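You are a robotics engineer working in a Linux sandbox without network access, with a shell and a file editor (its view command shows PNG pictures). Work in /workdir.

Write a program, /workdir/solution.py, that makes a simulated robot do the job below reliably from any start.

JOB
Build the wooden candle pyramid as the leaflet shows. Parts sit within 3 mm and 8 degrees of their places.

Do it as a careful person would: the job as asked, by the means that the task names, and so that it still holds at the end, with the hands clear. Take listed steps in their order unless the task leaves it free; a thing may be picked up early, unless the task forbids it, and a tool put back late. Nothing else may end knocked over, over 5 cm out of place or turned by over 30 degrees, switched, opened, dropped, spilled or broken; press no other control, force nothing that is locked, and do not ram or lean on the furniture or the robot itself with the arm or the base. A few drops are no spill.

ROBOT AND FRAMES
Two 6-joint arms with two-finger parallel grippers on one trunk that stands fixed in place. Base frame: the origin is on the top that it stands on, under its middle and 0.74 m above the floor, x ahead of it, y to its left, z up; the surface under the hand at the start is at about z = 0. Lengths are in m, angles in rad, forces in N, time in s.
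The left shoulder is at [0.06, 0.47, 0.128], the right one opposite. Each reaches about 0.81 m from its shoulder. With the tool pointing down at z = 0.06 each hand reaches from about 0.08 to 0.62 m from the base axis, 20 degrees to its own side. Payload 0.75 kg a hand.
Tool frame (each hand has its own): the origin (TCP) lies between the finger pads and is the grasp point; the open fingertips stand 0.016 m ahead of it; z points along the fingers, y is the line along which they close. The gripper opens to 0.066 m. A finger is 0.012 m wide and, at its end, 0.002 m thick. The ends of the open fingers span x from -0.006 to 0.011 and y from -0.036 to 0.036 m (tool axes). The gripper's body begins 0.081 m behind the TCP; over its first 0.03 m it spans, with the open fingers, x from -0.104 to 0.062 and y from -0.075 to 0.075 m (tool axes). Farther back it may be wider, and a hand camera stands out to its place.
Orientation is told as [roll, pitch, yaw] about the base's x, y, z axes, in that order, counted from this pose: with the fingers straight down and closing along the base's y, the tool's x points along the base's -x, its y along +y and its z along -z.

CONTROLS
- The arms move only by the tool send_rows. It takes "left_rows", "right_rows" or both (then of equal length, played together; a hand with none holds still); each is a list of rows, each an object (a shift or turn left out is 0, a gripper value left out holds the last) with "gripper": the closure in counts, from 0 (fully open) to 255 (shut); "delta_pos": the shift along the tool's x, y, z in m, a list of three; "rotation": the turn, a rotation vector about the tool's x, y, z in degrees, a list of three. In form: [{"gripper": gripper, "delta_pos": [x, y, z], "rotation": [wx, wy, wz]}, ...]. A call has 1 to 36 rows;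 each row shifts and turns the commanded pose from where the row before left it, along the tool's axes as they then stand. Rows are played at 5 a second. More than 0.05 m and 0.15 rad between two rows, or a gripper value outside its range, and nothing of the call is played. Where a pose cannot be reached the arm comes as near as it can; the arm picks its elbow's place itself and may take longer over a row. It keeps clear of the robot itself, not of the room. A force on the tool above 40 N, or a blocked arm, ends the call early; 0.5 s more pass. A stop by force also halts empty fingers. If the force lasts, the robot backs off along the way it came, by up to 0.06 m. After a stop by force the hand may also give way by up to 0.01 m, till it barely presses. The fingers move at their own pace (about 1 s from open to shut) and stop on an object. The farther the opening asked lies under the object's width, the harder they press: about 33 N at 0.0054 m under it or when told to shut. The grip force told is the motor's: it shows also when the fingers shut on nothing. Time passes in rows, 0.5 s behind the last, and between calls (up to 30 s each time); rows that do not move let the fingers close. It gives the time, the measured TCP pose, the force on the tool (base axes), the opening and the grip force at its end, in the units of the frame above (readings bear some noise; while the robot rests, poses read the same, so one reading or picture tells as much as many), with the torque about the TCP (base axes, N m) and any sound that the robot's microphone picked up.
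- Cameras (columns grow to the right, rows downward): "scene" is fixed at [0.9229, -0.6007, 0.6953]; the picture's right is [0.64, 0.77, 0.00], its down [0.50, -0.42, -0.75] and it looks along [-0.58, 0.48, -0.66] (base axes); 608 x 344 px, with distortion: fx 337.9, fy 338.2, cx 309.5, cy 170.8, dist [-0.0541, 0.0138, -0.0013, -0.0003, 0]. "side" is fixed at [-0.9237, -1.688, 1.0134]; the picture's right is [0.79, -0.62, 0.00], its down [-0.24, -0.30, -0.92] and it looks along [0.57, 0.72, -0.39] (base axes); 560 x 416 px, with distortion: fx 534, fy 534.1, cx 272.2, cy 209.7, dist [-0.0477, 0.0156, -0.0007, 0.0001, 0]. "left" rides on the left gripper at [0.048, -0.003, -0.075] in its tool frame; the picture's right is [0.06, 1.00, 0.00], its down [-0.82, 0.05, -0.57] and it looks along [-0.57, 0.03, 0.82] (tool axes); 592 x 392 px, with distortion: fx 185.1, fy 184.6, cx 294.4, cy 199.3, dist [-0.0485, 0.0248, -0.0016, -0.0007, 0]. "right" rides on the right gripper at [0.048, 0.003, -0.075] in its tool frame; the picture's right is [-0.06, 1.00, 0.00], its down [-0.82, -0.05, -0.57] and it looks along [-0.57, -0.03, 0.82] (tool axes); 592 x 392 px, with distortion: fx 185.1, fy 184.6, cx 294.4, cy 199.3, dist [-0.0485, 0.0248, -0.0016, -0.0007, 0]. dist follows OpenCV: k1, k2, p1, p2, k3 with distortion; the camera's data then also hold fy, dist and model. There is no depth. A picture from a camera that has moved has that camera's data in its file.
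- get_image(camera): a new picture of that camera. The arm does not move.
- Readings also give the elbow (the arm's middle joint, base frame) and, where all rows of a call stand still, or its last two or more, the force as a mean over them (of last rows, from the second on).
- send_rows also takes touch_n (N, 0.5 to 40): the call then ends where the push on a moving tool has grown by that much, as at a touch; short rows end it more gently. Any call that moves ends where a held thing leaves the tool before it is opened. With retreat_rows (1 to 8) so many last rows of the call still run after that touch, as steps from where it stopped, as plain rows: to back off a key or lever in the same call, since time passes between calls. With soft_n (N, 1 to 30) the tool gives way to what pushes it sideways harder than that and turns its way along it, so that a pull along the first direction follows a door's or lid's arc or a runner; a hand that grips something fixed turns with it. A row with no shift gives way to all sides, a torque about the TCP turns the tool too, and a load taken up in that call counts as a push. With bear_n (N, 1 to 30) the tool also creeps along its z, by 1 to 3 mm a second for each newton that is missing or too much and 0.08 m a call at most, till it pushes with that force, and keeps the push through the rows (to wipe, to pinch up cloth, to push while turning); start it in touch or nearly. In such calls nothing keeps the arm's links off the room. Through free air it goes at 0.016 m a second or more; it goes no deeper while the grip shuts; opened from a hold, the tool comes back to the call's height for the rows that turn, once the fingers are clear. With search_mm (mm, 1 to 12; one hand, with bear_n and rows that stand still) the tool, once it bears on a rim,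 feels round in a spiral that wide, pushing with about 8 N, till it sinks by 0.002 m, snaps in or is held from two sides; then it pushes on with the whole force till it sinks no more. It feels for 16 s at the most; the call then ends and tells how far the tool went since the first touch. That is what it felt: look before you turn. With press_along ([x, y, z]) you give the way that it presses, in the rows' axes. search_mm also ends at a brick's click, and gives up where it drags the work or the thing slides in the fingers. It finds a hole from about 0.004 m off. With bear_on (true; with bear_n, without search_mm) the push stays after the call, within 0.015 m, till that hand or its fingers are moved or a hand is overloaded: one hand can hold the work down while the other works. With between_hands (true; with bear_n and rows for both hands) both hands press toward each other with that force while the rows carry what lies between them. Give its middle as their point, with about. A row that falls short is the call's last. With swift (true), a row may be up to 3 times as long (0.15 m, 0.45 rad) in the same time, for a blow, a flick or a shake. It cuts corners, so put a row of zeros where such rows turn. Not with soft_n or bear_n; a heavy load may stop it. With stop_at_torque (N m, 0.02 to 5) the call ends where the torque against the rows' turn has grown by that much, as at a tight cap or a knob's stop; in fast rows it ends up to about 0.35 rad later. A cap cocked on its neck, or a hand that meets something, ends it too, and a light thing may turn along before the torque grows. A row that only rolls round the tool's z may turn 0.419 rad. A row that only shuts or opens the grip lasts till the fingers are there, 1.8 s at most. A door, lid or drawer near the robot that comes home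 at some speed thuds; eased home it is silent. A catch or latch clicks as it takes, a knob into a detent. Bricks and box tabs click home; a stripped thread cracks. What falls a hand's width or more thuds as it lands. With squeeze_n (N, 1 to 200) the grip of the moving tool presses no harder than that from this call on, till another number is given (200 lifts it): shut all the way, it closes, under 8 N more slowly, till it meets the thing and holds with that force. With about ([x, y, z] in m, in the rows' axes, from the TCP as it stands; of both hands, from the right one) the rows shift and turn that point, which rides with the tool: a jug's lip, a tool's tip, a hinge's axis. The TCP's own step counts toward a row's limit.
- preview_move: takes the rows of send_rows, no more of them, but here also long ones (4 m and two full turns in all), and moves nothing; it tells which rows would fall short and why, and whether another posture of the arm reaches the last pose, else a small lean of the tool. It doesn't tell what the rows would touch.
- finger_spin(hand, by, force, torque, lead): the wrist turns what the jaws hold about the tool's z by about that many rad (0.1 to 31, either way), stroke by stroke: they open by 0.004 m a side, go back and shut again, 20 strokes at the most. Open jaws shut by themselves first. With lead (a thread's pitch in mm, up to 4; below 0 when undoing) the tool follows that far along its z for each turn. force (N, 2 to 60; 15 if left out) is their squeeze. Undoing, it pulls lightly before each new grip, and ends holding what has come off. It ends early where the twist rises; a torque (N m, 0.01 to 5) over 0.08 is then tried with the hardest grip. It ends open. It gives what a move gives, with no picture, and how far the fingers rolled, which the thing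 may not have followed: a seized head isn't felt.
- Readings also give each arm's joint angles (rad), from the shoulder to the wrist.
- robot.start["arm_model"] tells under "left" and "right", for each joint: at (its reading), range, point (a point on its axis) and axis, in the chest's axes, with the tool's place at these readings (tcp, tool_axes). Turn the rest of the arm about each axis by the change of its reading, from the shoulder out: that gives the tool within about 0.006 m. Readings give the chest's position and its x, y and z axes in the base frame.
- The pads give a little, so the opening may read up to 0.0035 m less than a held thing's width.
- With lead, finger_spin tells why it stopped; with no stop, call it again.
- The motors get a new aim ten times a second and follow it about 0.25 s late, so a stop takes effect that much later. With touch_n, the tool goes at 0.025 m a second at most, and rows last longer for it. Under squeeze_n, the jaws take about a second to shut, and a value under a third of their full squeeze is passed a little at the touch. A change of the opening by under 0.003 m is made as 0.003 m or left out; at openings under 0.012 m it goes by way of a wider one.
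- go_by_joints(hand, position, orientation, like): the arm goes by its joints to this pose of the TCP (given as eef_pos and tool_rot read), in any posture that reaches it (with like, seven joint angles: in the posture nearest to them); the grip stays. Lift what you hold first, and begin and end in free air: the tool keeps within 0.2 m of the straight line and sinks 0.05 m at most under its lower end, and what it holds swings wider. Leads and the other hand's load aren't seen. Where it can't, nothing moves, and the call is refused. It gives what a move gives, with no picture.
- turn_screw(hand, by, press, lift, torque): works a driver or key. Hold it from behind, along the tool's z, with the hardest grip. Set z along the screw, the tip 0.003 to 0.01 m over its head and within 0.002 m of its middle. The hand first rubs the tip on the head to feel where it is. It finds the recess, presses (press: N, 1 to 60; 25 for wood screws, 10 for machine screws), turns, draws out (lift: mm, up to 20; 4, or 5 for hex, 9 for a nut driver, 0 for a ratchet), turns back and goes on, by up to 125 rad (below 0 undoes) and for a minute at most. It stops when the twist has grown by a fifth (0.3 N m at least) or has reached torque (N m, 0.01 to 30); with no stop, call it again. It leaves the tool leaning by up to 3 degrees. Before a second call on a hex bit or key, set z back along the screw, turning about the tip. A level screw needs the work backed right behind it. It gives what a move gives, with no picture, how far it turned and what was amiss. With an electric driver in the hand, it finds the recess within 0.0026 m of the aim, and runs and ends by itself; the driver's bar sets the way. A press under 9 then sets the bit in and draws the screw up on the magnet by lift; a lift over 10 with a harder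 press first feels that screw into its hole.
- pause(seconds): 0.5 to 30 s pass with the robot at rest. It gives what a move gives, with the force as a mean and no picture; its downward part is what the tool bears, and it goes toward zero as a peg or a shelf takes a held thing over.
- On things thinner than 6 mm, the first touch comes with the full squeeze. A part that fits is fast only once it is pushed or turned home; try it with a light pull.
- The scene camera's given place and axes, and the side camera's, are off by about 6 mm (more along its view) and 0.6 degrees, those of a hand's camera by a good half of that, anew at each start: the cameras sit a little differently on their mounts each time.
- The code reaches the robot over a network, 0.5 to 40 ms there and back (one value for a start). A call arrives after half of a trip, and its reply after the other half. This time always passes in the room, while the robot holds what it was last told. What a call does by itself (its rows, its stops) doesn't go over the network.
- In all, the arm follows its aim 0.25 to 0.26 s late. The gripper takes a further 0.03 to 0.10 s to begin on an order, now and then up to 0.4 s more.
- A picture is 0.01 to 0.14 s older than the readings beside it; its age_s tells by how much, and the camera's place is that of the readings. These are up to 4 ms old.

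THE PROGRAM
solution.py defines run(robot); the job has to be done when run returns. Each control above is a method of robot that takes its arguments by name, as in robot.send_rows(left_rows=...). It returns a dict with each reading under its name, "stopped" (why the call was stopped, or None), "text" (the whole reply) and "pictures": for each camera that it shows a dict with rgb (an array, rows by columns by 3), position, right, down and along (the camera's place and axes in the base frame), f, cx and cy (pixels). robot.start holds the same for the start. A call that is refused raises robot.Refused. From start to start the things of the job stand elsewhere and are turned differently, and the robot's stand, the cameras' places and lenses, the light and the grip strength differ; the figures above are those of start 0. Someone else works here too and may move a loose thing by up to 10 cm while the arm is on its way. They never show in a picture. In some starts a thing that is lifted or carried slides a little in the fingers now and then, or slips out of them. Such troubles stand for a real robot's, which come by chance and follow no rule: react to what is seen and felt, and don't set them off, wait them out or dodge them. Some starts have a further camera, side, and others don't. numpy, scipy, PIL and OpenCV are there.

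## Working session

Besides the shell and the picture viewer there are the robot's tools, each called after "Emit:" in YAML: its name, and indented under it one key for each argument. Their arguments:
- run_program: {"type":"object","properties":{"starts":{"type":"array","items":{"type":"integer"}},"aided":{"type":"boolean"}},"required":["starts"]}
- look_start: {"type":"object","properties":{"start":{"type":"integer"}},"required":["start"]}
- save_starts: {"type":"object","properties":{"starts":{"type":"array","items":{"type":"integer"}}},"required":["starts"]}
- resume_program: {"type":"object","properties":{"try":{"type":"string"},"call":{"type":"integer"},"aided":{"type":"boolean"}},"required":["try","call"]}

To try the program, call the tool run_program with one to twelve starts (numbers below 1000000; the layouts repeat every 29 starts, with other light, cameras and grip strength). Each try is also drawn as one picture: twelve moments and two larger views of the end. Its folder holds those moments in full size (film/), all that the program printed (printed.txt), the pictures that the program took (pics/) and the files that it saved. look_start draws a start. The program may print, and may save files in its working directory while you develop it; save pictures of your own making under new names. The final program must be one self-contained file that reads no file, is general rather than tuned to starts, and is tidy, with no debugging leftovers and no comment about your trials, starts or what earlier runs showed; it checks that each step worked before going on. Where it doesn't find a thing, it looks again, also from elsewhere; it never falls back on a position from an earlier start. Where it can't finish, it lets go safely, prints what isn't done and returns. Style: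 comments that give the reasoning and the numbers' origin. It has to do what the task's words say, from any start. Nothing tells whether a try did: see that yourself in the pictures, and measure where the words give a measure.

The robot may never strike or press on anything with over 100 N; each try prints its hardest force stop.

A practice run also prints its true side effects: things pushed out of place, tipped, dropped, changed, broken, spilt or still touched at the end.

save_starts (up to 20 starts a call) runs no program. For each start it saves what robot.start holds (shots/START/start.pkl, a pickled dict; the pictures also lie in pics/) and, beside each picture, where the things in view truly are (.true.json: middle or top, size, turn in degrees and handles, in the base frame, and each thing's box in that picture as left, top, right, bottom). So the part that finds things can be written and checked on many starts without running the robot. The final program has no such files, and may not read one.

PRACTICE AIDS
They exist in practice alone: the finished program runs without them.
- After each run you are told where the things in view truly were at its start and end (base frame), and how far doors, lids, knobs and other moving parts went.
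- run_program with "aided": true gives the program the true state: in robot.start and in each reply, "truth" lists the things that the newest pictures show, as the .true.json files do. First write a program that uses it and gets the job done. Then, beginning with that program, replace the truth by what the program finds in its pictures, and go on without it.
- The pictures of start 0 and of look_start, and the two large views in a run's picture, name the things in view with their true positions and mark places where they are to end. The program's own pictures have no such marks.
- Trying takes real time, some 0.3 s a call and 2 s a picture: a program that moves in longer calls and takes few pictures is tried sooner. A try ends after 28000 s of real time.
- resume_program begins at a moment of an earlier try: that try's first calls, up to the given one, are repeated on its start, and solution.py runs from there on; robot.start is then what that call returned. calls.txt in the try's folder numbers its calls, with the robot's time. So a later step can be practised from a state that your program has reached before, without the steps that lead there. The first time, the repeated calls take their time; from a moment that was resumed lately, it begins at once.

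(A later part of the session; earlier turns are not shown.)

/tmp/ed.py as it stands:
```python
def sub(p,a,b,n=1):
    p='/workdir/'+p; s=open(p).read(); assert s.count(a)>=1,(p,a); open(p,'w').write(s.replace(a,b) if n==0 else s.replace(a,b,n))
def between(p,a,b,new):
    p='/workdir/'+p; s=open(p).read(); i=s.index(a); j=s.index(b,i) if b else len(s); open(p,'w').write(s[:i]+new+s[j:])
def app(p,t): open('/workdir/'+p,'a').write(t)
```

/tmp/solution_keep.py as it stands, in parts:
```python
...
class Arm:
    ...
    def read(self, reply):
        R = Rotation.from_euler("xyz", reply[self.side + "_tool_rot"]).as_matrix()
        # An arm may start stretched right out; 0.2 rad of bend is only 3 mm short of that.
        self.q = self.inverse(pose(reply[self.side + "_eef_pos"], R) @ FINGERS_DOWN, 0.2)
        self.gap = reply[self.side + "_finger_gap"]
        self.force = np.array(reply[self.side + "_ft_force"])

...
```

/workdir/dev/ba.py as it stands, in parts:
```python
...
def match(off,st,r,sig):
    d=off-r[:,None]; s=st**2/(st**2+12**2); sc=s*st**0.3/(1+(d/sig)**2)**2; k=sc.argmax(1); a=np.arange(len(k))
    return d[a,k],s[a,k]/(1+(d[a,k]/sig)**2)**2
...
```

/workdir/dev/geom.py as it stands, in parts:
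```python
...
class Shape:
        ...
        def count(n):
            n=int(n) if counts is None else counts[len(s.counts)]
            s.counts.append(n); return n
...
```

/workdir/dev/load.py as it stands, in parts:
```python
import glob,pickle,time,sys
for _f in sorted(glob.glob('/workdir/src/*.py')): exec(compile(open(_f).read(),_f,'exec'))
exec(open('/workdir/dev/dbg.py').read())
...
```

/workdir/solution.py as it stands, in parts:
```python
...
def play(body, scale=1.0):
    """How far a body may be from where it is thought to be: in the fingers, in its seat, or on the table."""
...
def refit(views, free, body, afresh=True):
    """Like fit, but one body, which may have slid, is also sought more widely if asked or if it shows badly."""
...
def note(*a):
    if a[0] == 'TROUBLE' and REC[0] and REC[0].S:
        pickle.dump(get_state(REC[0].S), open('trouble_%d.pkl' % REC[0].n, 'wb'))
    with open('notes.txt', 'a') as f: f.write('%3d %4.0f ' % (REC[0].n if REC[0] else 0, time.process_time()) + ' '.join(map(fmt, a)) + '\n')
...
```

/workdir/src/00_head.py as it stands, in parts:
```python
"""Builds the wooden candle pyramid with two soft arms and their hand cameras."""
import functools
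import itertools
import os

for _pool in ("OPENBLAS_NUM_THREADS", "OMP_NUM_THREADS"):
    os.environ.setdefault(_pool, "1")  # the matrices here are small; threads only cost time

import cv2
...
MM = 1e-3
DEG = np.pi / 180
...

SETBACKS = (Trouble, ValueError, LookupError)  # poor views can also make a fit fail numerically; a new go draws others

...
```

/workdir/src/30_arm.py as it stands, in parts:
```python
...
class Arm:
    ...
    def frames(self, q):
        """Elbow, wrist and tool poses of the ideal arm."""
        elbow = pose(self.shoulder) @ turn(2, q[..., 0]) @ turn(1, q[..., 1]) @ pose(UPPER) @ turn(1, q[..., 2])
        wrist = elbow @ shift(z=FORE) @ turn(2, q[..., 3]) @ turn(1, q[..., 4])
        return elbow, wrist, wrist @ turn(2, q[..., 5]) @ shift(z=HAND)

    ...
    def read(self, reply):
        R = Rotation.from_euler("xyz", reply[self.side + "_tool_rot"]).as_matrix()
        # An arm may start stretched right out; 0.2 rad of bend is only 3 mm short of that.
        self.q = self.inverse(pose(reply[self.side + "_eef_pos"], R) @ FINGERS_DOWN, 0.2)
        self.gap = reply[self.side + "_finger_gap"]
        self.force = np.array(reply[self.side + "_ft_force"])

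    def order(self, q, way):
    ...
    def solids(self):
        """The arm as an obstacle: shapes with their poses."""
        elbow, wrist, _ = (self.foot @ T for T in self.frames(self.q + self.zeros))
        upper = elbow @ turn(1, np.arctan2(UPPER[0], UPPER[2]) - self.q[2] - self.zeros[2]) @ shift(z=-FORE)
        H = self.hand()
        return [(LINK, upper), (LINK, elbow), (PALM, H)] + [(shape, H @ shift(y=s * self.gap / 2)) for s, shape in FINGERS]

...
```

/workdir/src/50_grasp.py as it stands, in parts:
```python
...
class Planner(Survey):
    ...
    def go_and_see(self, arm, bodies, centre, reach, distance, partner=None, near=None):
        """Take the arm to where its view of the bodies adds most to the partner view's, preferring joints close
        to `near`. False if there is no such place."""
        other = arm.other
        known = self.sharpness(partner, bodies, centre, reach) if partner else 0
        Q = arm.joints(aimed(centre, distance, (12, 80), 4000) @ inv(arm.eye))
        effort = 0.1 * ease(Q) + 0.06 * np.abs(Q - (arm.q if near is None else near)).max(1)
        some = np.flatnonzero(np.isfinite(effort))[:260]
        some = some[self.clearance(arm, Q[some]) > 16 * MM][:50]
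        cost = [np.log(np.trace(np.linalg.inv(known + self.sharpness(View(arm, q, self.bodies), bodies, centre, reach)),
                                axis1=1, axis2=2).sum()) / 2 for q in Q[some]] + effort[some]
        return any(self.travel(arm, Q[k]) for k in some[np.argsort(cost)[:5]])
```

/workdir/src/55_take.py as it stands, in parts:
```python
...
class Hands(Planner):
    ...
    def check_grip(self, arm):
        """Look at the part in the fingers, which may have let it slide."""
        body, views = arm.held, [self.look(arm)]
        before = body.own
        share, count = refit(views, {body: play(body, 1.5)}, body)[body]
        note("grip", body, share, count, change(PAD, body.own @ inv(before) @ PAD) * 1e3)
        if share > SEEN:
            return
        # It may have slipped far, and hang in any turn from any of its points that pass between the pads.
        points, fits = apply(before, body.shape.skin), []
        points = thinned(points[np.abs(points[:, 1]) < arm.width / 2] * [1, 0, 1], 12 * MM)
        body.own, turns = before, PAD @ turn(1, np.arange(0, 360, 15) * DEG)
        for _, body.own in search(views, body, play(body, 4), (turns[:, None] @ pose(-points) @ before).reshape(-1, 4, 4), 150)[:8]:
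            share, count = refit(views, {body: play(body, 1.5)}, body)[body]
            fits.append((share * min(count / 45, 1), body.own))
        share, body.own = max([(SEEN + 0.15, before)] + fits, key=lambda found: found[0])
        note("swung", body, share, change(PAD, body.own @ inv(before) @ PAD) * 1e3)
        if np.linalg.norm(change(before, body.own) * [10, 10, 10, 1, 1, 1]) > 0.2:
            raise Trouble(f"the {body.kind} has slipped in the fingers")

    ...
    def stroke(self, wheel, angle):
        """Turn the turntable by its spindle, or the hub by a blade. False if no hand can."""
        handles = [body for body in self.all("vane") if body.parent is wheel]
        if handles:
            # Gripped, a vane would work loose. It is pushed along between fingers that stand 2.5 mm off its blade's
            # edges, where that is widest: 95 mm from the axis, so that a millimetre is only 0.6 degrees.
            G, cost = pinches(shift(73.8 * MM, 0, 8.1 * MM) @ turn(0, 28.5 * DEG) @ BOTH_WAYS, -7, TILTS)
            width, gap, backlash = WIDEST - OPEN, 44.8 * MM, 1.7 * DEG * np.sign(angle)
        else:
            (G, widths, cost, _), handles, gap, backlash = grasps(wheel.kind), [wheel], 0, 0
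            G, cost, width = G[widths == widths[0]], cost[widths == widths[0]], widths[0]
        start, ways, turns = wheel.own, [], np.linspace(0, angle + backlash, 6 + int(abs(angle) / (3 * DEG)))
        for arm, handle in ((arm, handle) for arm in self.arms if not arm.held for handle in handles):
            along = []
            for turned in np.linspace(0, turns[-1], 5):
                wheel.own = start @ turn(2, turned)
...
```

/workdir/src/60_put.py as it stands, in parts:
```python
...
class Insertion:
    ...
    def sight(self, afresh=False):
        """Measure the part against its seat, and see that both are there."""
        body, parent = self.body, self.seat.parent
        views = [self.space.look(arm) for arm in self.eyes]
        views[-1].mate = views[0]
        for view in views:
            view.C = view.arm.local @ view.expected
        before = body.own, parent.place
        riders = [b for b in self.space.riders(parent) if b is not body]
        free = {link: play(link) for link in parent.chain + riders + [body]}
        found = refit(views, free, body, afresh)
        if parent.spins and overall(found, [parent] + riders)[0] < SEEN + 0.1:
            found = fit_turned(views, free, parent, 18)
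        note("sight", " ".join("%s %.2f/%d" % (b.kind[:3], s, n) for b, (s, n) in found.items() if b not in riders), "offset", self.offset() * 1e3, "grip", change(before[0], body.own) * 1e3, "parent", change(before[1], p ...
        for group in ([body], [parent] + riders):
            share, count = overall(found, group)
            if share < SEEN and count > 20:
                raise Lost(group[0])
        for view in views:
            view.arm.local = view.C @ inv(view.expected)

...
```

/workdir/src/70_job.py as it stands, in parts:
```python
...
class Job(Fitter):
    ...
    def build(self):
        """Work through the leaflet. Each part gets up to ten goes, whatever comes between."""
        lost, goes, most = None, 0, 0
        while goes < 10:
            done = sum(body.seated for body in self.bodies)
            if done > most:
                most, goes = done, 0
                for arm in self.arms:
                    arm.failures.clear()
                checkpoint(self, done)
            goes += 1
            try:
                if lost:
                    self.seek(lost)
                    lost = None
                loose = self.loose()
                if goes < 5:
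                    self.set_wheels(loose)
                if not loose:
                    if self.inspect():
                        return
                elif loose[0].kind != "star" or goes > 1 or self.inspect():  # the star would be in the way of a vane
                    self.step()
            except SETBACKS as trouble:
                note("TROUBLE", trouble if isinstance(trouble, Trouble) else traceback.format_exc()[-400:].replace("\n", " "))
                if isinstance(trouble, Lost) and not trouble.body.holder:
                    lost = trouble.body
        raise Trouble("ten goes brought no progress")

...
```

```bash
cd /workdir; python3 - <<'E'
exec(open('/tmp/ed.py').read())
sub('src/55_take.py','44.8 * MM, 1.7 * DEG * np.sign(angle)','44.8 * MM, 2.5 * DEG * np.sign(angle)')
sub('src/55_take.py','''95 mm from the axis, so that a millimetre is only 0.6 degrees.
''','''95 mm from the axis, so that a millimetre is only 0.6 degrees.
            # That gap and the vane's play in its slot are the backlash.
''')
E
sed -n '70,$p' src/00_head.py; cat src/10_shape.py src/12_parts.py
```

```text
def motion(d):
    """The pose for six numbers: a shift and a rotation vector."""
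    d = np.asarray(d, float)
    return pose(d[..., :3], Rotation.from_rotvec(d[..., 3:]).as_matrix())


def change(A, B):
    """The six numbers that lead from pose A to pose B, in A's axes."""
    D = inv(A) @ B
    return np.concatenate([D[..., :3, 3], Rotation.from_matrix(D[..., :3, :3]).as_rotvec()], -1)


def heading(T):
    return np.arctan2(T[1, 0], T[0, 0])


def wrapped(angle, degrees):
    """The angle less its nearest multiple of so many degrees."""
    return angle - degrees * DEG * np.round(angle / (degrees * DEG))


def lean(T):
    """Angle between a pose's z axis and the vertical."""
    return np.arccos(np.clip(T[..., 2, 2], -1, 1))


# ---------------------------------------------------------------------------- solids

class Shape:
    """A solid given in mm: lathes (centre, profile of (radius, height) from bottom to top), convex hulls
    (their corners) and marks (outlines of holes in level faces). It knows its edges, what it hides from an
    eye, and how far points are from it."""

    STEP = 2.5   # mm between edge points
    CELL = 0.5   # mm, grid of the lathes' distance tables
    PAD = 30.0   # mm by which these tables reach beyond the lathe

    def __init__(self, lathes=(), hulls=(), marks=()):
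        self.rows, self.cones, self.flanks = [], [], []
        self.tables, self.planes, self.pieces = [], [], []  # pieces: points all over each convex piece
        for centre, profile in lathes:
            self.add_lathe(centre, np.array(profile, float))
        first = len(self.rows)
        for corners in hulls:
            self.add_hull(np.array(corners, float))
        for k, line in enumerate(self.rows[first:], first):  # an edge is none where another piece covers one of its faces
            at, step = line[:, :3], 0.4 * (line[:, 6:9] - line[:, 9:12])
            self.rows[k] = line[(self.distance((at + step) * MM) > 0) & (self.distance((at - step) * MM) > 0)]
        for outline in marks:
            for a, b in zip(np.array(outline, float), np.roll(outline, 1, 0)):
                self.add_line(a, b, UP, UP, mark=True)
        rows = np.vstack(self.rows)
        self.points, self.tangents, self.normal1, self.normal2 = rows[:, :3] * MM, rows[:, 3:6], rows[:, 6:9], rows[:, 9:12]
        self.crease = ((self.normal1 * self.normal2).sum(1) < 0.72) | (rows[:, 12] > 0)  # over 44 degrees shows
        self.cones = np.reshape(self.cones, (-1, 6)) * MM
        self.flanks = np.reshape(self.flanks, (-1, 7)) * [MM, MM, MM, MM, 1, 1, 1]
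        self.middle = (self.points.min(0) + self.points.max(0)) / 2
        self.radius = np.linalg.norm(self.points - self.middle, axis=1).max() + 2 * MM
        self.surface = np.vstack([self.points, *self.pieces])
        self.corners = np.array(np.meshgrid(*zip(self.surface.min(0), self.surface.max(0)))).reshape(3, -1).T
        self.skin = thinned(self.surface, 5 * MM)

    def add_line(self, a, b, normal1, normal2, mark=False):
        n = max(1, round(np.linalg.norm(b - a) / self.STEP))
        along = (np.arange(n)[:, None] + 0.5) / n
        self.rows.append(np.c_[a + along * (b - a), np.tile(np.r_[unit(b - a), normal1, normal2, mark], (n, 1))])

    def add_lathe(self, centre, profile):
        sides = np.diff(profile, axis=0)
        normals = np.vstack([[0, 1], unit(sides[:, ::-1] * [1, -1]), [0, 1]])
        for i, (r, z) in enumerate(profile):
            if r > 0.3:
                n = int(np.clip(2 * np.pi * r / self.STEP, 16, 110))
                angle = (np.arange(n) + 0.5 * (i % 2)) * 2 * np.pi / n
                c, s, one = np.cos(angle), np.sin(angle), np.ones(n)
                faces = [np.c_[m[0] * c, m[0] * s, m[1] * one] for m in normals[i:i + 2]]
                self.rows.append(np.c_[centre[0] + r * c, centre[1] + r * s, z * one, -s, c, 0 * c, faces[0], faces[1], 0 * c])
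        for start, side, normal in zip(profile, sides, normals[1:]):
            self.cones.append([*centre, *start, *(start + side)])
            n = max(1, round(np.linalg.norm(side) / self.STEP)) if normal[0] > 0.05 else 0
            rings = np.linspace(start, start + side, 2 + int(np.linalg.norm(side) / 3))
            self.pieces.append(np.vstack([level(centre + circle(r, 3 + int(2 * r)), z) for r, z in rings]) * MM)
            self.flanks += [[*centre, *(start + (k + 0.5) / n * side), *normal, way] for k in range(n) for way in (-1, 1)]
        low = profile[:, 1].min() - self.PAD
        cells = np.round((np.vstack([[0, profile[0, 1]], profile, [0, profile[-1, 1]]]) - [0, low]) / self.CELL).astype(np.int32)
        free = np.ones(cells.max(0)[::-1] + int(self.PAD / self.CELL), np.uint8)
        cv2.fillPoly(free, [cells], 0)
        self.tables.append((np.r_[centre, low] * MM, cv2.distanceTransform(free, cv2.DIST_L2, 5) * self.CELL * MM))

    def add_hull(self, corners):
        hull = ConvexHull(corners)
        n = 1 + min(30, int(np.ptp(corners, axis=0).max() / 3))
        shares = np.array([(i, j, n - i - j) for i in range(n + 1) for j in range(n + 1 - i)]) / n
        self.pieces.append(thinned(np.vstack([corners, *(shares @ corners[hull.simplices])]) * MM, 2 * MM))
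        planes = np.array([p for i, p in enumerate(hull.equations) if not np.isclose(hull.equations[:i], p, atol=2e-3).all(1).any()])
        self.planes.append(planes * [1, 1, 1, MM])
        on = np.abs(corners @ planes[:, :3].T + planes[:, 3]) < 0.02
        for i in range(len(corners)):
            for j in range(i):
                shared = planes[on[i] & on[j], :3]
                if len(shared) > 1:
                    self.add_line(corners[i], corners[j], shared[0], shared[1])

    def edges(self, eye):
        """Edge points that face the eye: places, directions, outward normals, and which are outlines."""
        sight = eye - self.points
        front1, front2 = (sight * self.normal1).sum(1) > 0, (sight * self.normal2).sum(1) > 0
        outline = front1 != front2
        shown = outline | (self.crease & front1)
        x, y, r, z, nr, nz, way = self.flanks.T  # a lathe's flank shows where the sight line grazes it
        graze = (nr * r - nz * (eye[2] - z)) / (nr * np.hypot(eye[0] - x, eye[1] - y) + 1e-12)
        angle = np.arctan2(eye[1] - y, eye[0] - x) + way * np.arccos(np.clip(graze, -1, 1))
        c, s, keep = np.cos(angle), np.sin(angle), np.abs(graze) < 1
        return (np.vstack([self.points[shown], np.c_[x + r * c, y + r * s, z][keep]]),
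                np.vstack([self.tangents[shown], np.c_[-nz * c, -nz * s, nr][keep]]),
                np.vstack([unit(self.normal1 + self.normal2)[shown], np.c_[nr * c, nr * s, nz][keep]]),
                np.r_[outline[shown], np.ones(keep.sum(), bool)])

    def hides(self, eye, points):
        """Which points lie behind the solid (by over 0.8 mm, so that its own edges still show)."""
        hidden = np.zeros(len(points), bool)
        far = np.linalg.norm(points - eye, axis=1)
        rays, middle = (points - eye) / far[:, None], self.middle - eye
        along = rays @ middle
        near = (middle @ middle - along ** 2 < self.radius ** 2) & (along - self.radius < far)
        if not near.any():
            return hidden
        rays, far = rays[near], far[near, None] - 0.8 * MM
        hit = np.zeros(len(rays), bool)
        dx, dy, dz = rays.T[:, :, None]
        with np.errstate(all="ignore"):
            level = self.cones[:, 3] == self.cones[:, 5]
            x, y, r0, z0, r1, z1 = self.cones[level].T
            t = (z0 - eye[2]) / dz
            r = np.hypot(eye[0] - x + t * dx, eye[1] - y + t * dy)
            hit |= ((t > 0) & (t < far) & ((r - r0) * (r - r1) < 0)).any(1)
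            x, y, r0, z0, r1, z1 = self.cones[~level].T
            ox, oy, slope = eye[0] - x, eye[1] - y, (r1 - r0) / (z1 - z0)
            r = r0 + slope * (eye[2] - z0)
            a, b = dx * dx + dy * dy - (slope * dz) ** 2, ox * dx + oy * dy - r * slope * dz
            root = np.sqrt(b * b - a * (ox * ox + oy * oy - r * r))
            for t in ((-b - root) / a, (-b + root) / a):
                z = eye[2] + t * dz
                hit |= ((t > 0) & (t < far) & ((z - z0) * (z - z1) < 0)).any(1)
            for planes in self.planes:
                rate = rays @ planes[:, :3].T
                t = -(planes[:, :3] @ eye + planes[:, 3] + 0.02 * MM) / rate
                enter, leave = np.where(rate < 0, t, 0).max(1), np.where(rate >= 0, t, 9).min(1)
                hit |= (enter < leave) & (enter < far[:, 0])
        hidden[near] = hit
        return hidden

    def distance(self, points):
        """Distance from the solid: zero or less inside, and never more than the true one."""
        best = np.full(len(points), np.inf)
        for origin, table in self.tables:
            p = (points - origin) / (self.CELL * MM)
            cell = np.stack([p[:, 2], np.hypot(p[:, 0], p[:, 1])])
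            inside = np.clip(np.round(cell), 0, np.array(table.shape)[:, None] - 1).astype(int)
            beyond = np.hypot(*(cell - inside)) * self.CELL * MM
            best = np.minimum(best, np.hypot(table[inside[0], inside[1]], beyond))
        for planes in self.planes:
            best = np.minimum(best, (points @ planes[:, :3].T + planes[:, 3]).max(1))
        return best


def thinned(points, spacing):
    """The first point in each cell of a grid."""
    return points[np.unique(np.floor(points / spacing), axis=0, return_index=True)[1]]


def circle(radius, count, first=0.0):
    angles = first + np.arange(count) * 2 * np.pi / count
    return np.c_[radius * np.cos(angles), radius * np.sin(angles)]


def prism(outline, z0, z1):
    return np.array([(x, y, z) for z in (z0, z1) for x, y in outline], float)


def rectangle(x0, x1, y0, y1):
    return [(x0, y0), (x1, y0), (x1, y1), (x0, y1)]


def level(outline, z):
    return np.array([(x, y, z) for x, y in outline], float)


def tube(outer, inner, bottom, top):
    return [(outer, bottom), (outer, top), (inner, top), (inner, bottom + 0.1), (0, bottom + 0.1)]


def solid(*profile):
    """A lathe about the origin, closed at both ends."""
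    return (0, 0), [(0, profile[0][1]), *profile, (0, profile[-1][1])]


# Sizes in mm, measured by fitting these solids to close pictures. Each part stands on z = 0.
SOCKETS, CUPS, RINGS = circle(68, 3), circle(83, 3, np.pi / 3), circle(30, 3)
BLADE = [(23.9, -7), (73.8, -19.9), (84.7, -12), (84.7, 12), (73.8, 19.9), (23.9, 7)]
PITCH = shift(z=8.1) @ turn(0, 28.5 * DEG)  # the blade's plane in its vane
RAY = np.array([(x, y, z) for y in (-3.3, 3.3) for x, z in ((0, 0), (4.4, 6.07), (0, 16.8), (-4.4, 6.07))])
SHAPES = {
    "base": Shape([solid((101, 0), (103, 5), (103, 12.3), (100, 18.1)), ((0, 0), [(2.5, 18.1), (2.5, 25.6), (0, 25.6)])]
                  + [(c, tube(12.9, 8.05, 18.1, 31)) for c in SOCKETS]
                  + [(c, [(16, 18.1), (16, 19)] + tube(10.15, 7.05, 19, 30)) for c in CUPS]),
    "turntable": Shape([solid((46, 10), (46, 16.2)), solid((4.05, 16.2), (4.05, 150)), solid((12, 0), (12, 10))]
                       + [(c, tube(12.4, 9.1, 16.2, 22)) for c in RINGS]),
    "tree": Shape([solid((8.2, 0), (8.2, 9), (11.7, 9.6), (11.9, 18.1), (9.6, 22.9), (10.05, 30.2), (8.2, 32.8), (0.6, 52))]),
    "snowman": Shape([solid((8.5, 0), (8.5, 8.2), (7.2, 10), (11.6, 16.1), (11.6, 24.4), (7.1, 30.6), (8.5, 34.2),
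                            (8.8, 43.6), (8.9, 44.1), (5.3, 44.1), (5.3, 52))]),
    "bell": Shape([solid((8, 0), (8, 8), (11.7, 9.9), (12.1, 12.5), (9.5, 19.3), (9.4, 33.6), (7.1, 39.3), (2.9, 41.7),
                         (4, 45.6), (2, 48))]),
    "pillar": Shape([solid((7.85, 0), (7.85, 21), (6.2, 24), (7.9, 29), (6.5, 34), (7.9, 46), (7.9, 86), (6.3, 92), (7.9, 98),
                           (7.9, 108), (3.9, 108), (3.9, 122))]),
    "candle": Shape([solid((6.7, 0), (6.7, 63.2), (3.5, 68), (1.5, 70))]),
    "yoke": Shape([solid((21, 0), (21, 14))],
                  [apply(turn(2, k * 120 * DEG), prism(rectangle(10, 81.1, -10.9, 10.9), 2.2, 11.8)) for k in range(3)],
                  [level(circle(4.9, 16), 14)] + [level(c + circle(4.75, 16), 11.8) for c in SOCKETS]),
    "hub": Shape([solid((15.8, 0), (15.8, 16), (31, 16), (31, 38)), ((0, 0), tube(8, 4.1, 38, 48))], (),
                 [apply(turn(2, k * 60 * DEG), level(rectangle(15.9, 26.15, -2.6, 2.6), 38)) for k in range(6)]),
    # A vane's origin lies on its peg's axis, in the underside of its bar; x leads out along the blade.
    "vane": Shape(hulls=[np.vstack([prism(rectangle(-5, 5, -2.4, 2.4), -16, 0), level(rectangle(-3.7, 3.7, -1.3, 1.3), -18)]),
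                         prism(rectangle(-5, 33.7, -3.85, 3.85), 0, 14), apply(PITCH, prism(BLADE, -1.3, 1.3))]),
    "star": Shape([solid((3.7, 0), (3.7, 23))], [apply(shift(z=30.4) @ turn(1, k * 72 * DEG), RAY) for k in range(5)]),
    "holder": Shape([solid((22, 0), (22, 4.3)), ((0, 0), tube(9.7, 4.3, 4.3, 13.2))]),
    "rail": Shape((), [prism(rectangle(-12, 36, -141, 141), 8, 26), prism(rectangle(-14, 36, -141, 141), 0, 8)],
                  [level(rectangle(-5.5, 5.5, y - 3.3, y + 3.3), 26) for y in range(-125, 126, 50)]),
    "leaflet": Shape(hulls=[[(x, y, z) for y in (-210, 210) for x, z in ((0, 0), (3, 0), (144, 265.5), (147, 265.5))],
                            prism(rectangle(3, 200, -210, 210), 0, 3)]),
    "rack": Shape([((x, y), tube(12.75, 8.7, 8, 17.8)) for x in (-30, 30) for y in (-60, 0, 60)],
                  [prism(rectangle(-51.7, 51.7, -84.7, 84.7), 0, 8)]),
}
COLOURS = dict(base="brown", hub="brown", turntable="pale", vane="birch", pillar="pale", rack="wood", rail="wood", holder="wood",
               yoke="red", candle="red", bell="yellow", star="yellow", tree="green", snowman="grey", leaflet="white", tips="black")
FIGURES = ["bell", "tree", "snowman"]  # counter-clockwise from above, as the leaflet has them
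FRONT = np.pi  # the bearing on the base of the cup that the leaflet has in front
# Directions in a part that can point up when it has fallen (faces of its convex hull under its centre of mass).
FALLEN = dict(vane=[(0, 0.22, -0.97), (0, 0.71, -0.71), (-0.19, -0.68, 0.71)], tree=[(0.97, 0, -0.25)], snowman=[(1, 0, -0.1)],
              bell=[(1, 0, -0.12)], pillar=[(1, 0, 0)], candle=[(1, 0, 0)], star=[(0, 1, 0)], yoke=[],
              hub=[(0.725, 0, 0.69), (1, 0, 0), (0.4, 0, -0.917), (0, 0, -1)], turntable=[(0.28, 0, 0.96), (0.95, 0, -0.3)])

# The hand, in the fingers' frame. A finger's y counts from the plane of its pad: TIP is the outline that
# its own camera sees, FINGER holds all of it.
TIP = np.array([(8.2, 0, 17.5), (-1.25, 0, 17.5), (18.4, 6, -31.6), (-26.2, 6.8, -56), (18.4, 21, -31.6), (-26.2, 29, -56)])
FINGER = np.array([(8.6, -0.4, 18), (-1.7, -0.4, 18), (8.6, 2.6, 18), (-1.7, 2.6, 18), (19, 5.5, -31), (-27, 6, -56),
                   (19, 22, -31), (-27, 30, -56), (23, 5, -83), (-21, 5, -83), (23, 43, -83), (-21, 43, -83), (22, 42, -46), (-21, 42, -46)])
SHAPES["tips"] = Shape(hulls=[(TIP + [0, 33, 0]) * [1, s, 1] for s in (-1, 1)])
FINGERS = [(s, Shape(hulls=[FINGER * [1, s, 1]])) for s in (-1, 1)]
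PALM = Shape([solid((42, -235), (42, -111))],
             [prism(rectangle(-35, 35, -75, 75), -111, -81), prism(rectangle(-104, 0, -24, 24), -135, -81),
              prism(rectangle(0, 62, -20, 20), -110, -78)])
LINK = Shape([solid((40, -30), (40, 330))])  # an upper arm or a forearm, along z
FOOT = Shape([solid((105, 0), (105, 15), (80, 20), (80, 160))], [prism(rectangle(-215, 0, -60, 60), 0, 60)])
MAST = Shape([solid((50, 0), (50, 60), (30, 80), (30, 600))])
FIXTURES = [(FOOT, shift(0.06, 0.47)), (FOOT, shift(0.06, -0.47)), (MAST, shift(-0.04) @ turn(1, -0.15))]
# The robot refuses to take a hand this near to its feet and its mast; preview_move shows the outlines.
KEEP_OUT = {FOOT: Shape([solid((105, 0), (105, 15), (85, 20), (85, 290))], [prism(rectangle(-215, 94, -94, 94), 0, 125)]),
            MAST: Shape([solid((86, 0), (86, 80), (68, 110), (68, 600))])}
BARRIERS = [(KEEP_OUT[shape], T) for shape, T in FIXTURES]


class Body:
    """A thing with its own pose: on the table, on a parent that it moves with, or in the fingers of a holder."""

    def __init__(self, kind, own, parent=None):
        self.kind, self.shape = kind, SHAPES[kind]
        self.own, self.parent, self.holder = own, parent, None
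        self.seated = False
        self.excused = False  # it was missed at a glance and yet found in place: glances don't show it well

    @property
    def place(self):
        return self.holder.hand() @ self.own if self.holder else self.parent.place @ self.own if self.parent else self.own

    @property
    def chain(self):
        """The body and all that carry it."""
        return [self] + (self.parent.chain if self.parent else [])

    @property
    def spins(self):
        """Whether it can turn freely on its parent."""
        return self.kind in ("turntable", "hub", "star") and self.parent is not None

    def attach(self, parent=None, holder=None):
        """Change what carries the body; it stays where it is."""
        place = self.place
        if self.holder:
            self.holder.held = None
        if holder:
            holder.held = self
        self.own, self.parent, self.holder = np.eye(4), parent, holder
        self.own = inv(self.place) @ place
```

```bash
cd /workdir; sed '/^def search/,$d' src/20_vision.py; cat src/45_calibrate.py
```

```text
# ---------------------------------------------------------------------------- seeing

TABLE_COLOUR = np.array([110.0, 150.0, 122.0])  # pictures are balanced so that the green top has this colour
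RANDOM = np.random.default_rng(0)


def cross_matrix(p):
    return np.cross(np.eye(3), p)


def spread(frame, mm, degrees):
    """Turns standard normal numbers into small motions of a body: with these deviations along and about the
    axes of `frame`, which is given in the body's axes."""
    R, p = frame[:3, :3], frame[:3, 3]
    sizes = np.r_[np.broadcast_to(mm, 3) * MM, np.broadcast_to(degrees, 3) * DEG]
    return np.block([[R, cross_matrix(p) @ R], [np.zeros((3, 3)), R]]) * sizes


def upright_spread(T, mm, degrees, about=(0, 0, 0)):
    """The same with the base frame's axes, for a body at T, turning about a point of the body."""
    return spread(pose(about, T[:3, :3].T), mm, degrees)


class View:
    """What a hand's camera sees at the joints q, from the pose C, and what stands in its way. Without a
    picture it serves to judge a viewpoint."""

    def __init__(self, arm, q, bodies, picture=None):
        self.arm, self.q, self.bodies, self.mate = arm, q, bodies, None
        data = arm.robot.start["pictures"][arm.side] if picture is None else picture
        self.f, self.c = np.array([data["f"], data["fy"]]), np.array([data["cx"], data["cy"]])
        self.lens, self.size = np.array(data["dist"], float), np.array(np.shape(data["rgb"])[1::-1])
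        if picture is not None:
            self.rgb = np.array(picture["rgb"], np.uint8)
            some = self.rgb[:220:4, ::4].reshape(-1, 3).astype(float)  # the fingers fill the rest
            green = some[(some[:, 1] > 1.06 * some[:, 0]) & (some[:, 1] > some[:, 2]) & (some[:, 1] > 45)]
            if len(green) > 600:
                arm.gain = TABLE_COLOUR / np.median(green, 0)
            self.gain = arm.gain.astype(np.float32)
        self.C = self.expected = arm.camera(q)
        # A calibrated arm's error at the work, 0.12 m before the camera.
        self.spread = spread(shift(z=0.12), 0.6, 0.2)
        other = arm.other
        self.other_hand = other.hand()
        self.near_screens = [(shape, inv(arm.eye) @ shift(y=s * arm.gap / 2)) for s, shape in FINGERS]
        self.far_screens = [(shape, shift(y=s * other.gap / 2)) for s, shape in FINGERS] + [(PALM, np.eye(4))]

    @property
    @functools.lru_cache(6)
    def image(self):
        return self.rgb * self.gain

    @property
    def hand(self):
        return self.C @ inv(self.arm.eye)

    def seen(self, body):
        """The body's pose in the camera's frame."""
        if body.holder is self.arm:
            return inv(self.arm.eye) @ body.own
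        if body.holder:
            return inv(self.C) @ (self.mate.hand if self.mate else self.other_hand) @ body.own
        return inv(self.C) @ body.place

    def project(self, P):
        x, y = (P[..., i] / np.maximum(P[..., 2], 1e-4) for i in (0, 1))
        k1, k2, p1, p2, _ = self.lens
        r2 = np.minimum(x * x + y * y, 4)
        radial = 1 + r2 * (k1 + r2 * k2)
        return np.stack([x * radial + 2 * p1 * x * y + p2 * (r2 + 2 * x * x),
                         y * radial + p1 * (r2 + 2 * y * y) + 2 * p2 * x * y], -1) * self.f + self.c

    def covers(self, P, uv):
        """Within the picture, less its far corners, where the lens model no longer holds."""
        return (P[:, 2] > 0.02) & (np.hypot(P[:, 0], P[:, 1]) < 1.35 * P[:, 2]) & ((uv > 4) & (uv < self.size - 5)).all(1)

    def unhidden(self, P, bodies):
        other = inv(self.C) @ (self.mate.hand if self.mate else self.other_hand)
        screens = [(b.shape, self.seen(b)) for b in bodies] + [(shape, other @ T) for shape, T in self.far_screens]
        free = np.ones(len(P), bool)
        for shape, T in self.near_screens + screens:
            T = inv(T)
            free[free] = ~shape.hides(T[:3, 3], apply(T, P[free]))
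        return free

    def edges(self, bodies, screens=None):
        """For each body the edge points that should show: body point, pixel, normal in the picture (outward
        on outlines), whether it is an outline, and a weight."""
        parts = []
        for k, body in enumerate(bodies):
            T = self.seen(body)
            points, tangents, outward, outline = body.shape.edges(inv(T)[:3, 3])
            parts.append(np.c_[points, apply(T, points), tangents @ T[:3, :3].T, outward @ T[:3, :3].T, outline, np.full(len(points), k)])
        rows = np.vstack(parts)
        rows = rows[self.covers(rows[:, 3:6], self.project(rows[:, 3:6]))]
        screens = self.bodies if screens is None else screens
        rows = rows[self.unhidden(rows[:, 3:6], list(bodies) + [b for b in screens if b not in bodies])]
        P = rows[:, 3:6]
        uv = self.project(P)
        along = self.project(P + Shape.STEP * MM * rows[:, 6:9]) - uv
        normal = unit(along[:, ::-1] * [-1, 1])
        normal *= np.where(((self.project(P + 1e-4 * rows[:, 9:12]) - uv) * normal).sum(1) < 0, -1, 1)[:, None]
        weight = np.minimum(np.linalg.norm(along, axis=1) / 3, 1)  # points closer than 3 px tell the same
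        i, j = cKDTree(uv).query_pairs(3.6, output_type="ndarray").T
        across = np.abs(((uv[j] - uv[i]) * normal[i]).sum(1))
        blurred = (across > 0.7) & (across < 2.6) & (np.abs((normal[i] * normal[j]).sum(1)) > 0.8)
        weight[np.union1d(i[blurred], j[blurred])] *= 0.2  # edges this close run together in the picture
        return [(rows[m, :3], uv[m], normal[m], rows[m, 12] > 0, weight[m]) for m in rows[:, 13] == np.arange(len(bodies))[:, None]]

    def sample(self, image, uv, how=cv2.INTER_LINEAR):
        uv = uv.astype(np.float32)
        return cv2.remap(image, uv[..., 0], uv[..., 1], how, borderMode=cv2.BORDER_REPLICATE)

    def steps(self, uv, normal, reach):
        """The four strongest colour steps across each edge point: their offsets (px) and strengths."""
        offsets = np.arange(-reach - 1.5, reach + 1.51, 0.5)
        line = uv[:, None] + offsets[:, None] * normal[:, None]
        profile = sum(self.sample(self.image, line + k * normal[:, None, ::-1] * [-1, 1], cv2.INTER_CUBIC) for k in (-1, 0, 1)) / 3
        slope = np.sqrt(((profile[:, 2:] - profile[:, :-2]) ** 2).mean(2))
        a, b, c = slope[:, :-2], slope[:, 1:-1], slope[:, 2:]
        strength = np.where((b > a) & (b >= c), b, 0)
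        at = offsets[2:-2] + 0.25 * (a - c) / np.minimum(a - 2 * b + c, -1e-6)
        order = np.argsort(-strength, axis=1)[:, :4]
        return np.take_along_axis(at, order, 1), np.take_along_axis(strength, order, 1)

    @functools.lru_cache(5)
    def directions(self):
        """Per pixel: the edges' doubled direction, which averages out in clutter."""
        smooth = cv2.GaussianBlur(self.image, (0, 0), 0.9)
        gx, gy = cv2.Sobel(smooth, -1, 1, 0) / 8, cv2.Sobel(smooth, -1, 0, 1) / 8
        xx, xy, yy = (gx * gx).sum(2), (gx * gy).sum(2), (gy * gy).sum(2)
        return np.dstack([xx - yy, 2 * xy]) / (xx + yy + 120)[..., None]

    @functools.lru_cache(15)
    def field(self, colour, blur):
        """The edges' directions and the likeness to a colour, blurred."""
        edges = cv2.GaussianBlur(self.directions(), (0, 0), blur) * np.float32(np.hypot(1, blur / 1.5))
        return np.dstack([edges, cv2.GaussianBlur(self.likeness(colour), (0, 0), blur)])

    @functools.lru_cache(5)
    def likeness(self, colour):
        return likeness(colour, cv2.GaussianBlur(self.image, (0, 0), 0.7))

    def open_to(self, bodies, hands=True):
        """Per pixel: 1 where neither a hand nor one of these bodies stands in the picture."""
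        mask = np.ones(self.size[::-1], np.uint8)
        other = inv(self.C) @ self.other_hand
        screens = self.near_screens + [(shape, other @ T) for shape, T in self.far_screens]
        screens += [(shape, inv(self.C) @ T) for shape, T in FIXTURES]
        for shape, T in screens * hands + [(b.shape, self.seen(b)) for b in bodies]:
            for piece in shape.pieces:
                P = apply(T, piece)
                P = P[(P[:, 2] > 0.005) & (np.hypot(P[:, 0], P[:, 1]) < 2.5 * P[:, 2])]
                if len(P) > 2:
                    cv2.fillConvexPoly(mask, cv2.convexHull(np.round(self.project(P)).astype(np.int32)), 0)
        return cv2.erode(mask, np.ones((3, 3)))


def above(x, limit, width):
    return np.clip(0.5 + 0.5 * (x - limit) / width, 0, 1)


def likeness(colour, image):
    """How well each pixel suits a colour, 0 to 1. The limits lie between the clusters of the parts' pixels,
    in log ratios of the channels, which shadows hardly change."""
    r, g, b = np.log(np.moveaxis(image, -1, 0) + 12)
    warm, yellow, light = r - g, g - b, (r + g + b) / 3
    wood = above(warm, -0.17, 0.05) * above(-warm, -0.42, 0.08) * above(-yellow, -0.75, 0.1) * above(light, 4.15, 0.2)
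    return {"black": lambda: above(-g, -4.2, 0.25),
            "table": lambda: above(-warm, 0.17, 0.05) * above(yellow, 0.08, 0.04),
            "green": lambda: above(yellow - warm, 0.72, 0.12) * above(-warm, 0.3, 0.1),
            "red": lambda: above(warm - 0.5 * yellow, 0.24, 0.1),
            "yellow": lambda: above(yellow - warm, 0.54, 0.1) * above(warm, -0.14, 0.06) * above(yellow, 0.5, 0.1),
            "white": lambda: wood * above(-yellow, -0.25, 0.05) * above(-warm, -0.04, 0.05) * above(light, 4.6, 0.2),
            "grey": lambda: above(warm, -0.14, 0.05) * above(-warm, -0.06, 0.05) * above(-yellow, -0.28, 0.06),
            "pale": lambda: wood * above(yellow - 2 * warm, 0.2, 0.09) * above(yellow, 0.15, 0.05),
            "birch": lambda: wood * above(-warm, -0.13, 0.13),
            "brown": lambda: wood * above(2 * warm - yellow, -0.14, 0.09),
            "wood": lambda: wood * above(yellow + warm, 0.14, 0.06)}[colour]()


# ---------------------------------------------------------------------------- calibration

def find_fingers(views):
    """Place a camera on its hand from the open fingers in its pictures."""
    arm, tips = views[0].arm, Body("tips", np.eye(4))
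    tips.holder = arm
    for view in views:
        view.near_screens = []
    loose = spread(arm.eye, 4, 0.4)  # the task's error of a hand's camera
    search(views, tips, loose, [tips.own] * 12)  # a single search may settle on one finger alone
    fit(views, {tips: (np.eye(4), loose)}, WIDE_FIT)
    arm.eye = inv(tips.own) @ arm.eye
    arm.calibrate(arm.errors)


class Calibration:
    """Learns both arms' errors from pictures of the base, whose place on the table is learnt with them."""

    # Deviations of an arm's errors, set to give the 2 to 6 degrees and some millimetres that the task tells.
    ARM = np.r_[[0.03] * 6, [0.005] * 3, [0.005] * 3, [0.002] * 3, [0.002] * 3]

    def __init__(self, arms, base):
        self.arms, self.base, self.origin = arms, base, base.own
        self.sizes = np.r_[self.ARM, self.ARM, 0.05, 0.05, 0.5]
        self.x, self.cover = np.zeros(len(self.sizes)), np.eye(len(self.sizes))
        self.sights = []

    def adopt(self, x):
        errors = x * self.sizes
        for k, arm in enumerate(self.arms):
            arm.calibrate(errors[18 * k:18 * k + 18])
        self.base.own = self.origin @ shift(*errors[36:38]) @ turn(2, errors[38])

    def slopes(self, measure):
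        """A measure's value and its slopes by each unknown."""
        values = []
        for nudge in np.vstack([1e-4 * np.eye(len(self.x)), 0 * self.x]):
            self.adopt(self.x + nudge)
            values.append(measure())
        return values[-1], (np.array(values[:-1]) - values[-1]).T / 1e-4

    def misses(self):
        blocks = []
        for arm in self.arms:
            mine = [s for s in self.sights if s[0].arm is arm]
            if mine:
                views, seen, root = zip(*mine)
                miss = change(self.base.own @ np.array(seen), arm.camera(np.array([v.q for v in views])))
                blocks.append(np.einsum("kij,kj->ki", np.array(root), miss))
        return np.vstack(blocks).ravel()

    def solve(self):
        for _ in range(3):
            miss, J = self.slopes(self.misses)
            trust = np.repeat(1 / (1 + (miss.reshape(-1, 6) ** 2).mean(1) / 4), 6)  # a false fit must not drag the rest
            self.cover = np.linalg.inv(J.T @ (J * trust[:, None]) + np.eye(len(self.x)))
            self.x = self.x - self.cover @ (J.T @ (trust * miss) + self.x)
        self.adopt(self.x)

    def add(self, view):
        """Find the base in this view, within what is still unknown, and learn from it."""
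        arm, probe = view.arm, Body("base", self.base.own)
        view.C = arm.camera(view.q)
        _, J = self.slopes(lambda: change(probe.own, view.C @ inv(arm.camera(view.q)) @ self.base.own))
        doubt = np.linalg.cholesky(J @ self.cover @ J.T + np.diag([1e-6] * 3 + [3e-5] * 3))
        turned = np.linalg.norm(doubt[5]) > 0.2
        search([view], probe, doubt * ([[1]] * 5 + [[0.3 if turned else 1]]),
               [probe.own @ turn(2, k * 15 * DEG) for k in (range(-4, 4) if turned else (0, 0))])
        view.C = view.expected = self.base.own @ inv(probe.own) @ view.C
        usual, view.spread = view.spread, spread(shift(z=0.25), 10, 4)
        share, count = fit([view], {self.base: spread(np.eye(4), 0.001, 0.001)})[self.base]
        view.spread = usual
        if share < 0.35 or count < 80:
            return False
        # Edge errors run alike along an outline, and the arm's model itself is good to 0.3 mm and 1.5 mrad.
        doubt = np.linalg.inv(view.firmness / 3 + np.eye(6)) + np.diag([0.3 * MM] * 3 + [0.0012] * 3) ** 2
        self.sights.append((view, inv(self.base.own) @ view.C, np.linalg.cholesky(np.linalg.inv(doubt)).T))
        self.solve()
        return True
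```

```bash
cd /workdir; cat mk; python3 -c "import pyflakes" 2>&1; grep -n "note(\|checkpoint(" src/*.py | grep -v "^[^:]*:[0-9]*: *\(note\|checkpoint\)(" | cut -c1-160
python3 - <<'E'
exec(open('/tmp/ed.py').read())
sub('src/60_put.py','''        before = body.own, parent.place
''','''        before = body.own, parent.place  # dev
''')
sub('src/00_head.py','SETBACKS = (Trouble, ValueError, LookupError)  # poor views can also make a fit fail numerically; a new go draws others',
 'SETBACKS = (Trouble, ValueError, LookupError, cv2.error)  # poor views can also make a fit fail; a new go draws others')
sub('src/00_head.py','"""Builds the wooden candle pyramid with two soft arms and their hand cameras."""','''"""Builds the wooden candle pyramid with two soft arms and their hand cameras.

The readings are some degrees off, and the holes leave under a millimetre. So each thing is modelled as a solid whose
edges are fitted to the pictures. The arms are calibrated on the pyramid's base, and each part is then measured against
its seat by both cameras: before it goes in, on its way down, and after the fingers have let go. Whatever is not where
it was is sought anew, and the work goes on from the first step of the leaflet that isn't done.

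Lengths are in m and angles in rad, unless mm or degrees are named."""''')
sub('src/70_job.py','''                if isinstance(trouble, Lost) and not trouble.body.holder:''','''                print(f"Trying again: {trouble}.")
                if isinstance(trouble, Lost) and not trouble.body.holder:''')
sub('src/55_take.py','''        share, count = refit(views, {body: play(body, 1.5)}, body)[body]
        note("grip", body, share, count, change''','''        share, _ = refit(views, {body: play(body, 1.5)}, body)[body]
        note("grip", body, share, _, change''')
E
cat > final <<'E'
#!/usr/bin/env python3
# final [out] : src without the development lines
import ast,glob,re,sys
text=''.join(open(f).read() for f in sorted(glob.glob('/workdir/src/*.py')))
text=''.join(l for l in text.splitlines(True) if not re.match(r' *(note|checkpoint)\(',l) and not l.rstrip().endswith('# dev'))
text=re.sub(r'\n{4,}','\n\n\n',text).rstrip()+'\n'
tree=ast.parse(text); open(sys.argv[1] if sys.argv[1:] else '/workdir/solution.py','w').write(text)
loads={n.id for n in ast.walk(tree) if isinstance(n,ast.Name) and isinstance(n.ctx,ast.Load)}|{n.attr for n in ast.walk(tree) if isinstance(n,ast.Attribute) and isinstance(n.ctx,ast.Load)}
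for f in ast.walk(tree):
    if isinstance(f,ast.FunctionDef):
        L={n.id for n in ast.walk(f) if isinstance(n,ast.Name) and isinstance(n.ctx,ast.Load)}
        S={n.id for n in ast.walk(f) if isinstance(n,ast.Name) and isinstance(n.ctx,ast.Store)}|{a.arg for a in f.args.args}
        if S-L-{'_','self'}: print('unused in',f.name,S-L-{'_','self'})
    if isinstance(f,(ast.FunctionDef,ast.ClassDef)) and f.name not in loads and not f.name.startswith('__'): print('never used',f.name)
    if isinstance(f,ast.Attribute) and isinstance(f.ctx,ast.Store) and f.attr not in loads: print('attr never read',f.attr)
for n in tree.body:
    if isinstance(n,ast.Assign):
        for t in ast.walk(n):
            if isinstance(t,ast.Name) and isinstance(t.ctx,ast.Store) and t.id not in loads: print('global never used',t.id)
import builtins
defined={n.id for n in ast.walk(tree) if isinstance(n,ast.Name) and isinstance(n.ctx,ast.Store)}|{n.name for n in ast.walk(tree) if isinstance(n,(ast.FunctionDef,ast.ClassDef,ast.ExceptHandler))}|{n.arg for n in ast.walk(tree) if isinstance(n,ast.arg)}|{(a.asname or a.name) for n in ast.walk(tree) if isinstance(n,(ast.Import,ast.ImportFrom)) for a in n.names}|set(dir(builtins))
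print('undefined',{n.id for n in ast.walk(tree) if isinstance(n,ast.Name)}-defined, 'lines',text.count('\n'),'longest',max(map(len,text.splitlines())), 'over 140:',sum(len(l)>140 for l in text.splitlines()))
E
chmod +x final; ./final /tmp/final.py
```

```text
#!/bin/bash
cd /workdir; cat src/*.py "$@" > solution.py
Traceback (most recent call last):
  File "<string>", line 1, in <module>
    import pyflakes
ModuleNotFoundError: No module named 'pyflakes'
unused in solids {'wrist'}
unused in go_and_see {'other'}
attr never read force
undefined set() lines 2456 longest 146 over 140: 5
```

```bash
cd /workdir; python3 - <<'E'
exec(open('/tmp/ed.py').read())
sub('src/30_arm.py','''        elbow, wrist, _ = (self.foot @ T for T in self.frames(self.q + self.zeros))
''','''        elbow = self.foot @ self.frames(self.q + self.zeros)[0]
''')
sub('src/50_grasp.py','''        other = arm.other
        known = self.sharpness''','''        known = self.sharpness''')
sub('src/30_arm.py','''self.force = np.array(reply[self.side + "_ft_force"])
''','''self.force = np.array(reply[self.side + "_ft_force"])  # dev
''')
E
./final /tmp/final.py; awk 'length>135{print FILENAME": "$0}' src/*.py | grep -v "note("
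```

```text
undefined set() lines 2454 longest 146 over 140: 5
src/12_parts.py:                    (19, 22, -31), (-27, 30, -56), (23, 5, -83), (-21, 5, -83), (23, 43, -83), (-21, 43, -83), (22, 42, -46), (-21, 42, -46)])
src/20_vision.py:             parts.append(np.c_[points, apply(T, points), tangents @ T[:3, :3].T, outward @ T[:3, :3].T, outline, np.full(len(points), k)])
src/20_vision.py:                 value = (value[..., 0] * (normal[:, 0] ** 2 - normal[:, 1] ** 2) + value[..., 1] * 2 * normal[:, 0] * normal[:, 1]).mean(1)
src/30_arm.py:             fallen = [arm.held for arm in arms if arm.held and (arm.gap < EMPTY or "left the tool" in why and arm.side + " hand" in why)]
src/40_space.py:         return np.minimum(least_distance(elbow + np.linspace(0, 1, 9)[:, None] * (wrist - elbow), np.full(9, 40 * MM), solids), outreach(Q))
src/40_space.py:             best = np.minimum(best, least_distance(apply(H @ arm.held.own, skin), np.zeros(len(skin)), FIXTURES + solids[len(BARRIERS):]))
src/46_find.py:         skin, centre = SLIM[shape] - shape.middle, apply(T, shape.middle) * [1, 1, 0] + RANDOM.normal(size=(count, 1, 3)) * [5 * MM, 5 * MM, 0]
src/46_find.py:         poses = turn(2, np.pi * np.arange(count)) @ pose(R=T[:3, :3]) @ turn(0 if kind == "vane" else 2, RANDOM.uniform(-np.pi, np.pi, count))
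src/48_survey.py:             found = [Body(kind, T, stand) for kind, row in zip(("pillar", "candle"), rows[::1 if red[1] > red[0] else -1]) for T in row]
src/50_grasp.py:                 room[alive] = np.min([room[alive], self.room(arm.hand(joints[alive]), gap, near), self.elbow_room(arm, joints[alive], solids)], 0)
src/50_grasp.py:             skew = RANDOM.uniform(-1.7, 1.7, (len(some), 6)) * [1.5 * MM, 0.7 * MM, 0.4 * MM, degrees * DEG, 5 * DEG, degrees * DEG / 2]
src/50_grasp.py:             total = np.array([self.pick_costs(arm, body, skewed, widths[some]) for arm in self.arms]) + cost[some] + 3 * np.abs(skew[:, 3])
src/50_grasp.py:                 angles = [onward[arm][3][k]] if direct else [m[3] for m in self.meetings(arm, body, G[k], widths[k], onward[arm.other])]
src/50_grasp.py:             room[some] = np.min([self.room(inv(G[fit[some]]) @ shift(z=-back * MM), same + OPEN, solids, False) for back in (0, 20, 45)], 0)
src/60_put.py:         if any(self.space.go_and_see(helper, [self.body, self.seat.parent], mouth, reach, far, own) for far in ((0.11, 0.2), (0.2, 0.32))):
src/70_job.py:         pairs.sort(key=lambda pair: (-round(np.linalg.norm(self.nearest(pair[0]).shoulder - (pair[1].parent.place @ pair[1].poses[0])[:3, 3]), 3)
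src/70_job.py:         top = max(b.shape.radius * 2 if b is root else apply(b.place, b.shape.corners)[:, 2].max() for b in self.bodies if root in b.chain)
src/70_job.py:         homes = {body: shift(*body.own[:2, 3], 38 * MM) @ turn(2, heading(body.own)) for body in seated if body.kind in ("vane", "star")}
src/70_job.py:             results.append([(found[body][0] - 0.05 * bool(height), found[body][1], change(home, body.own)) for body, home in homes.items()])
```

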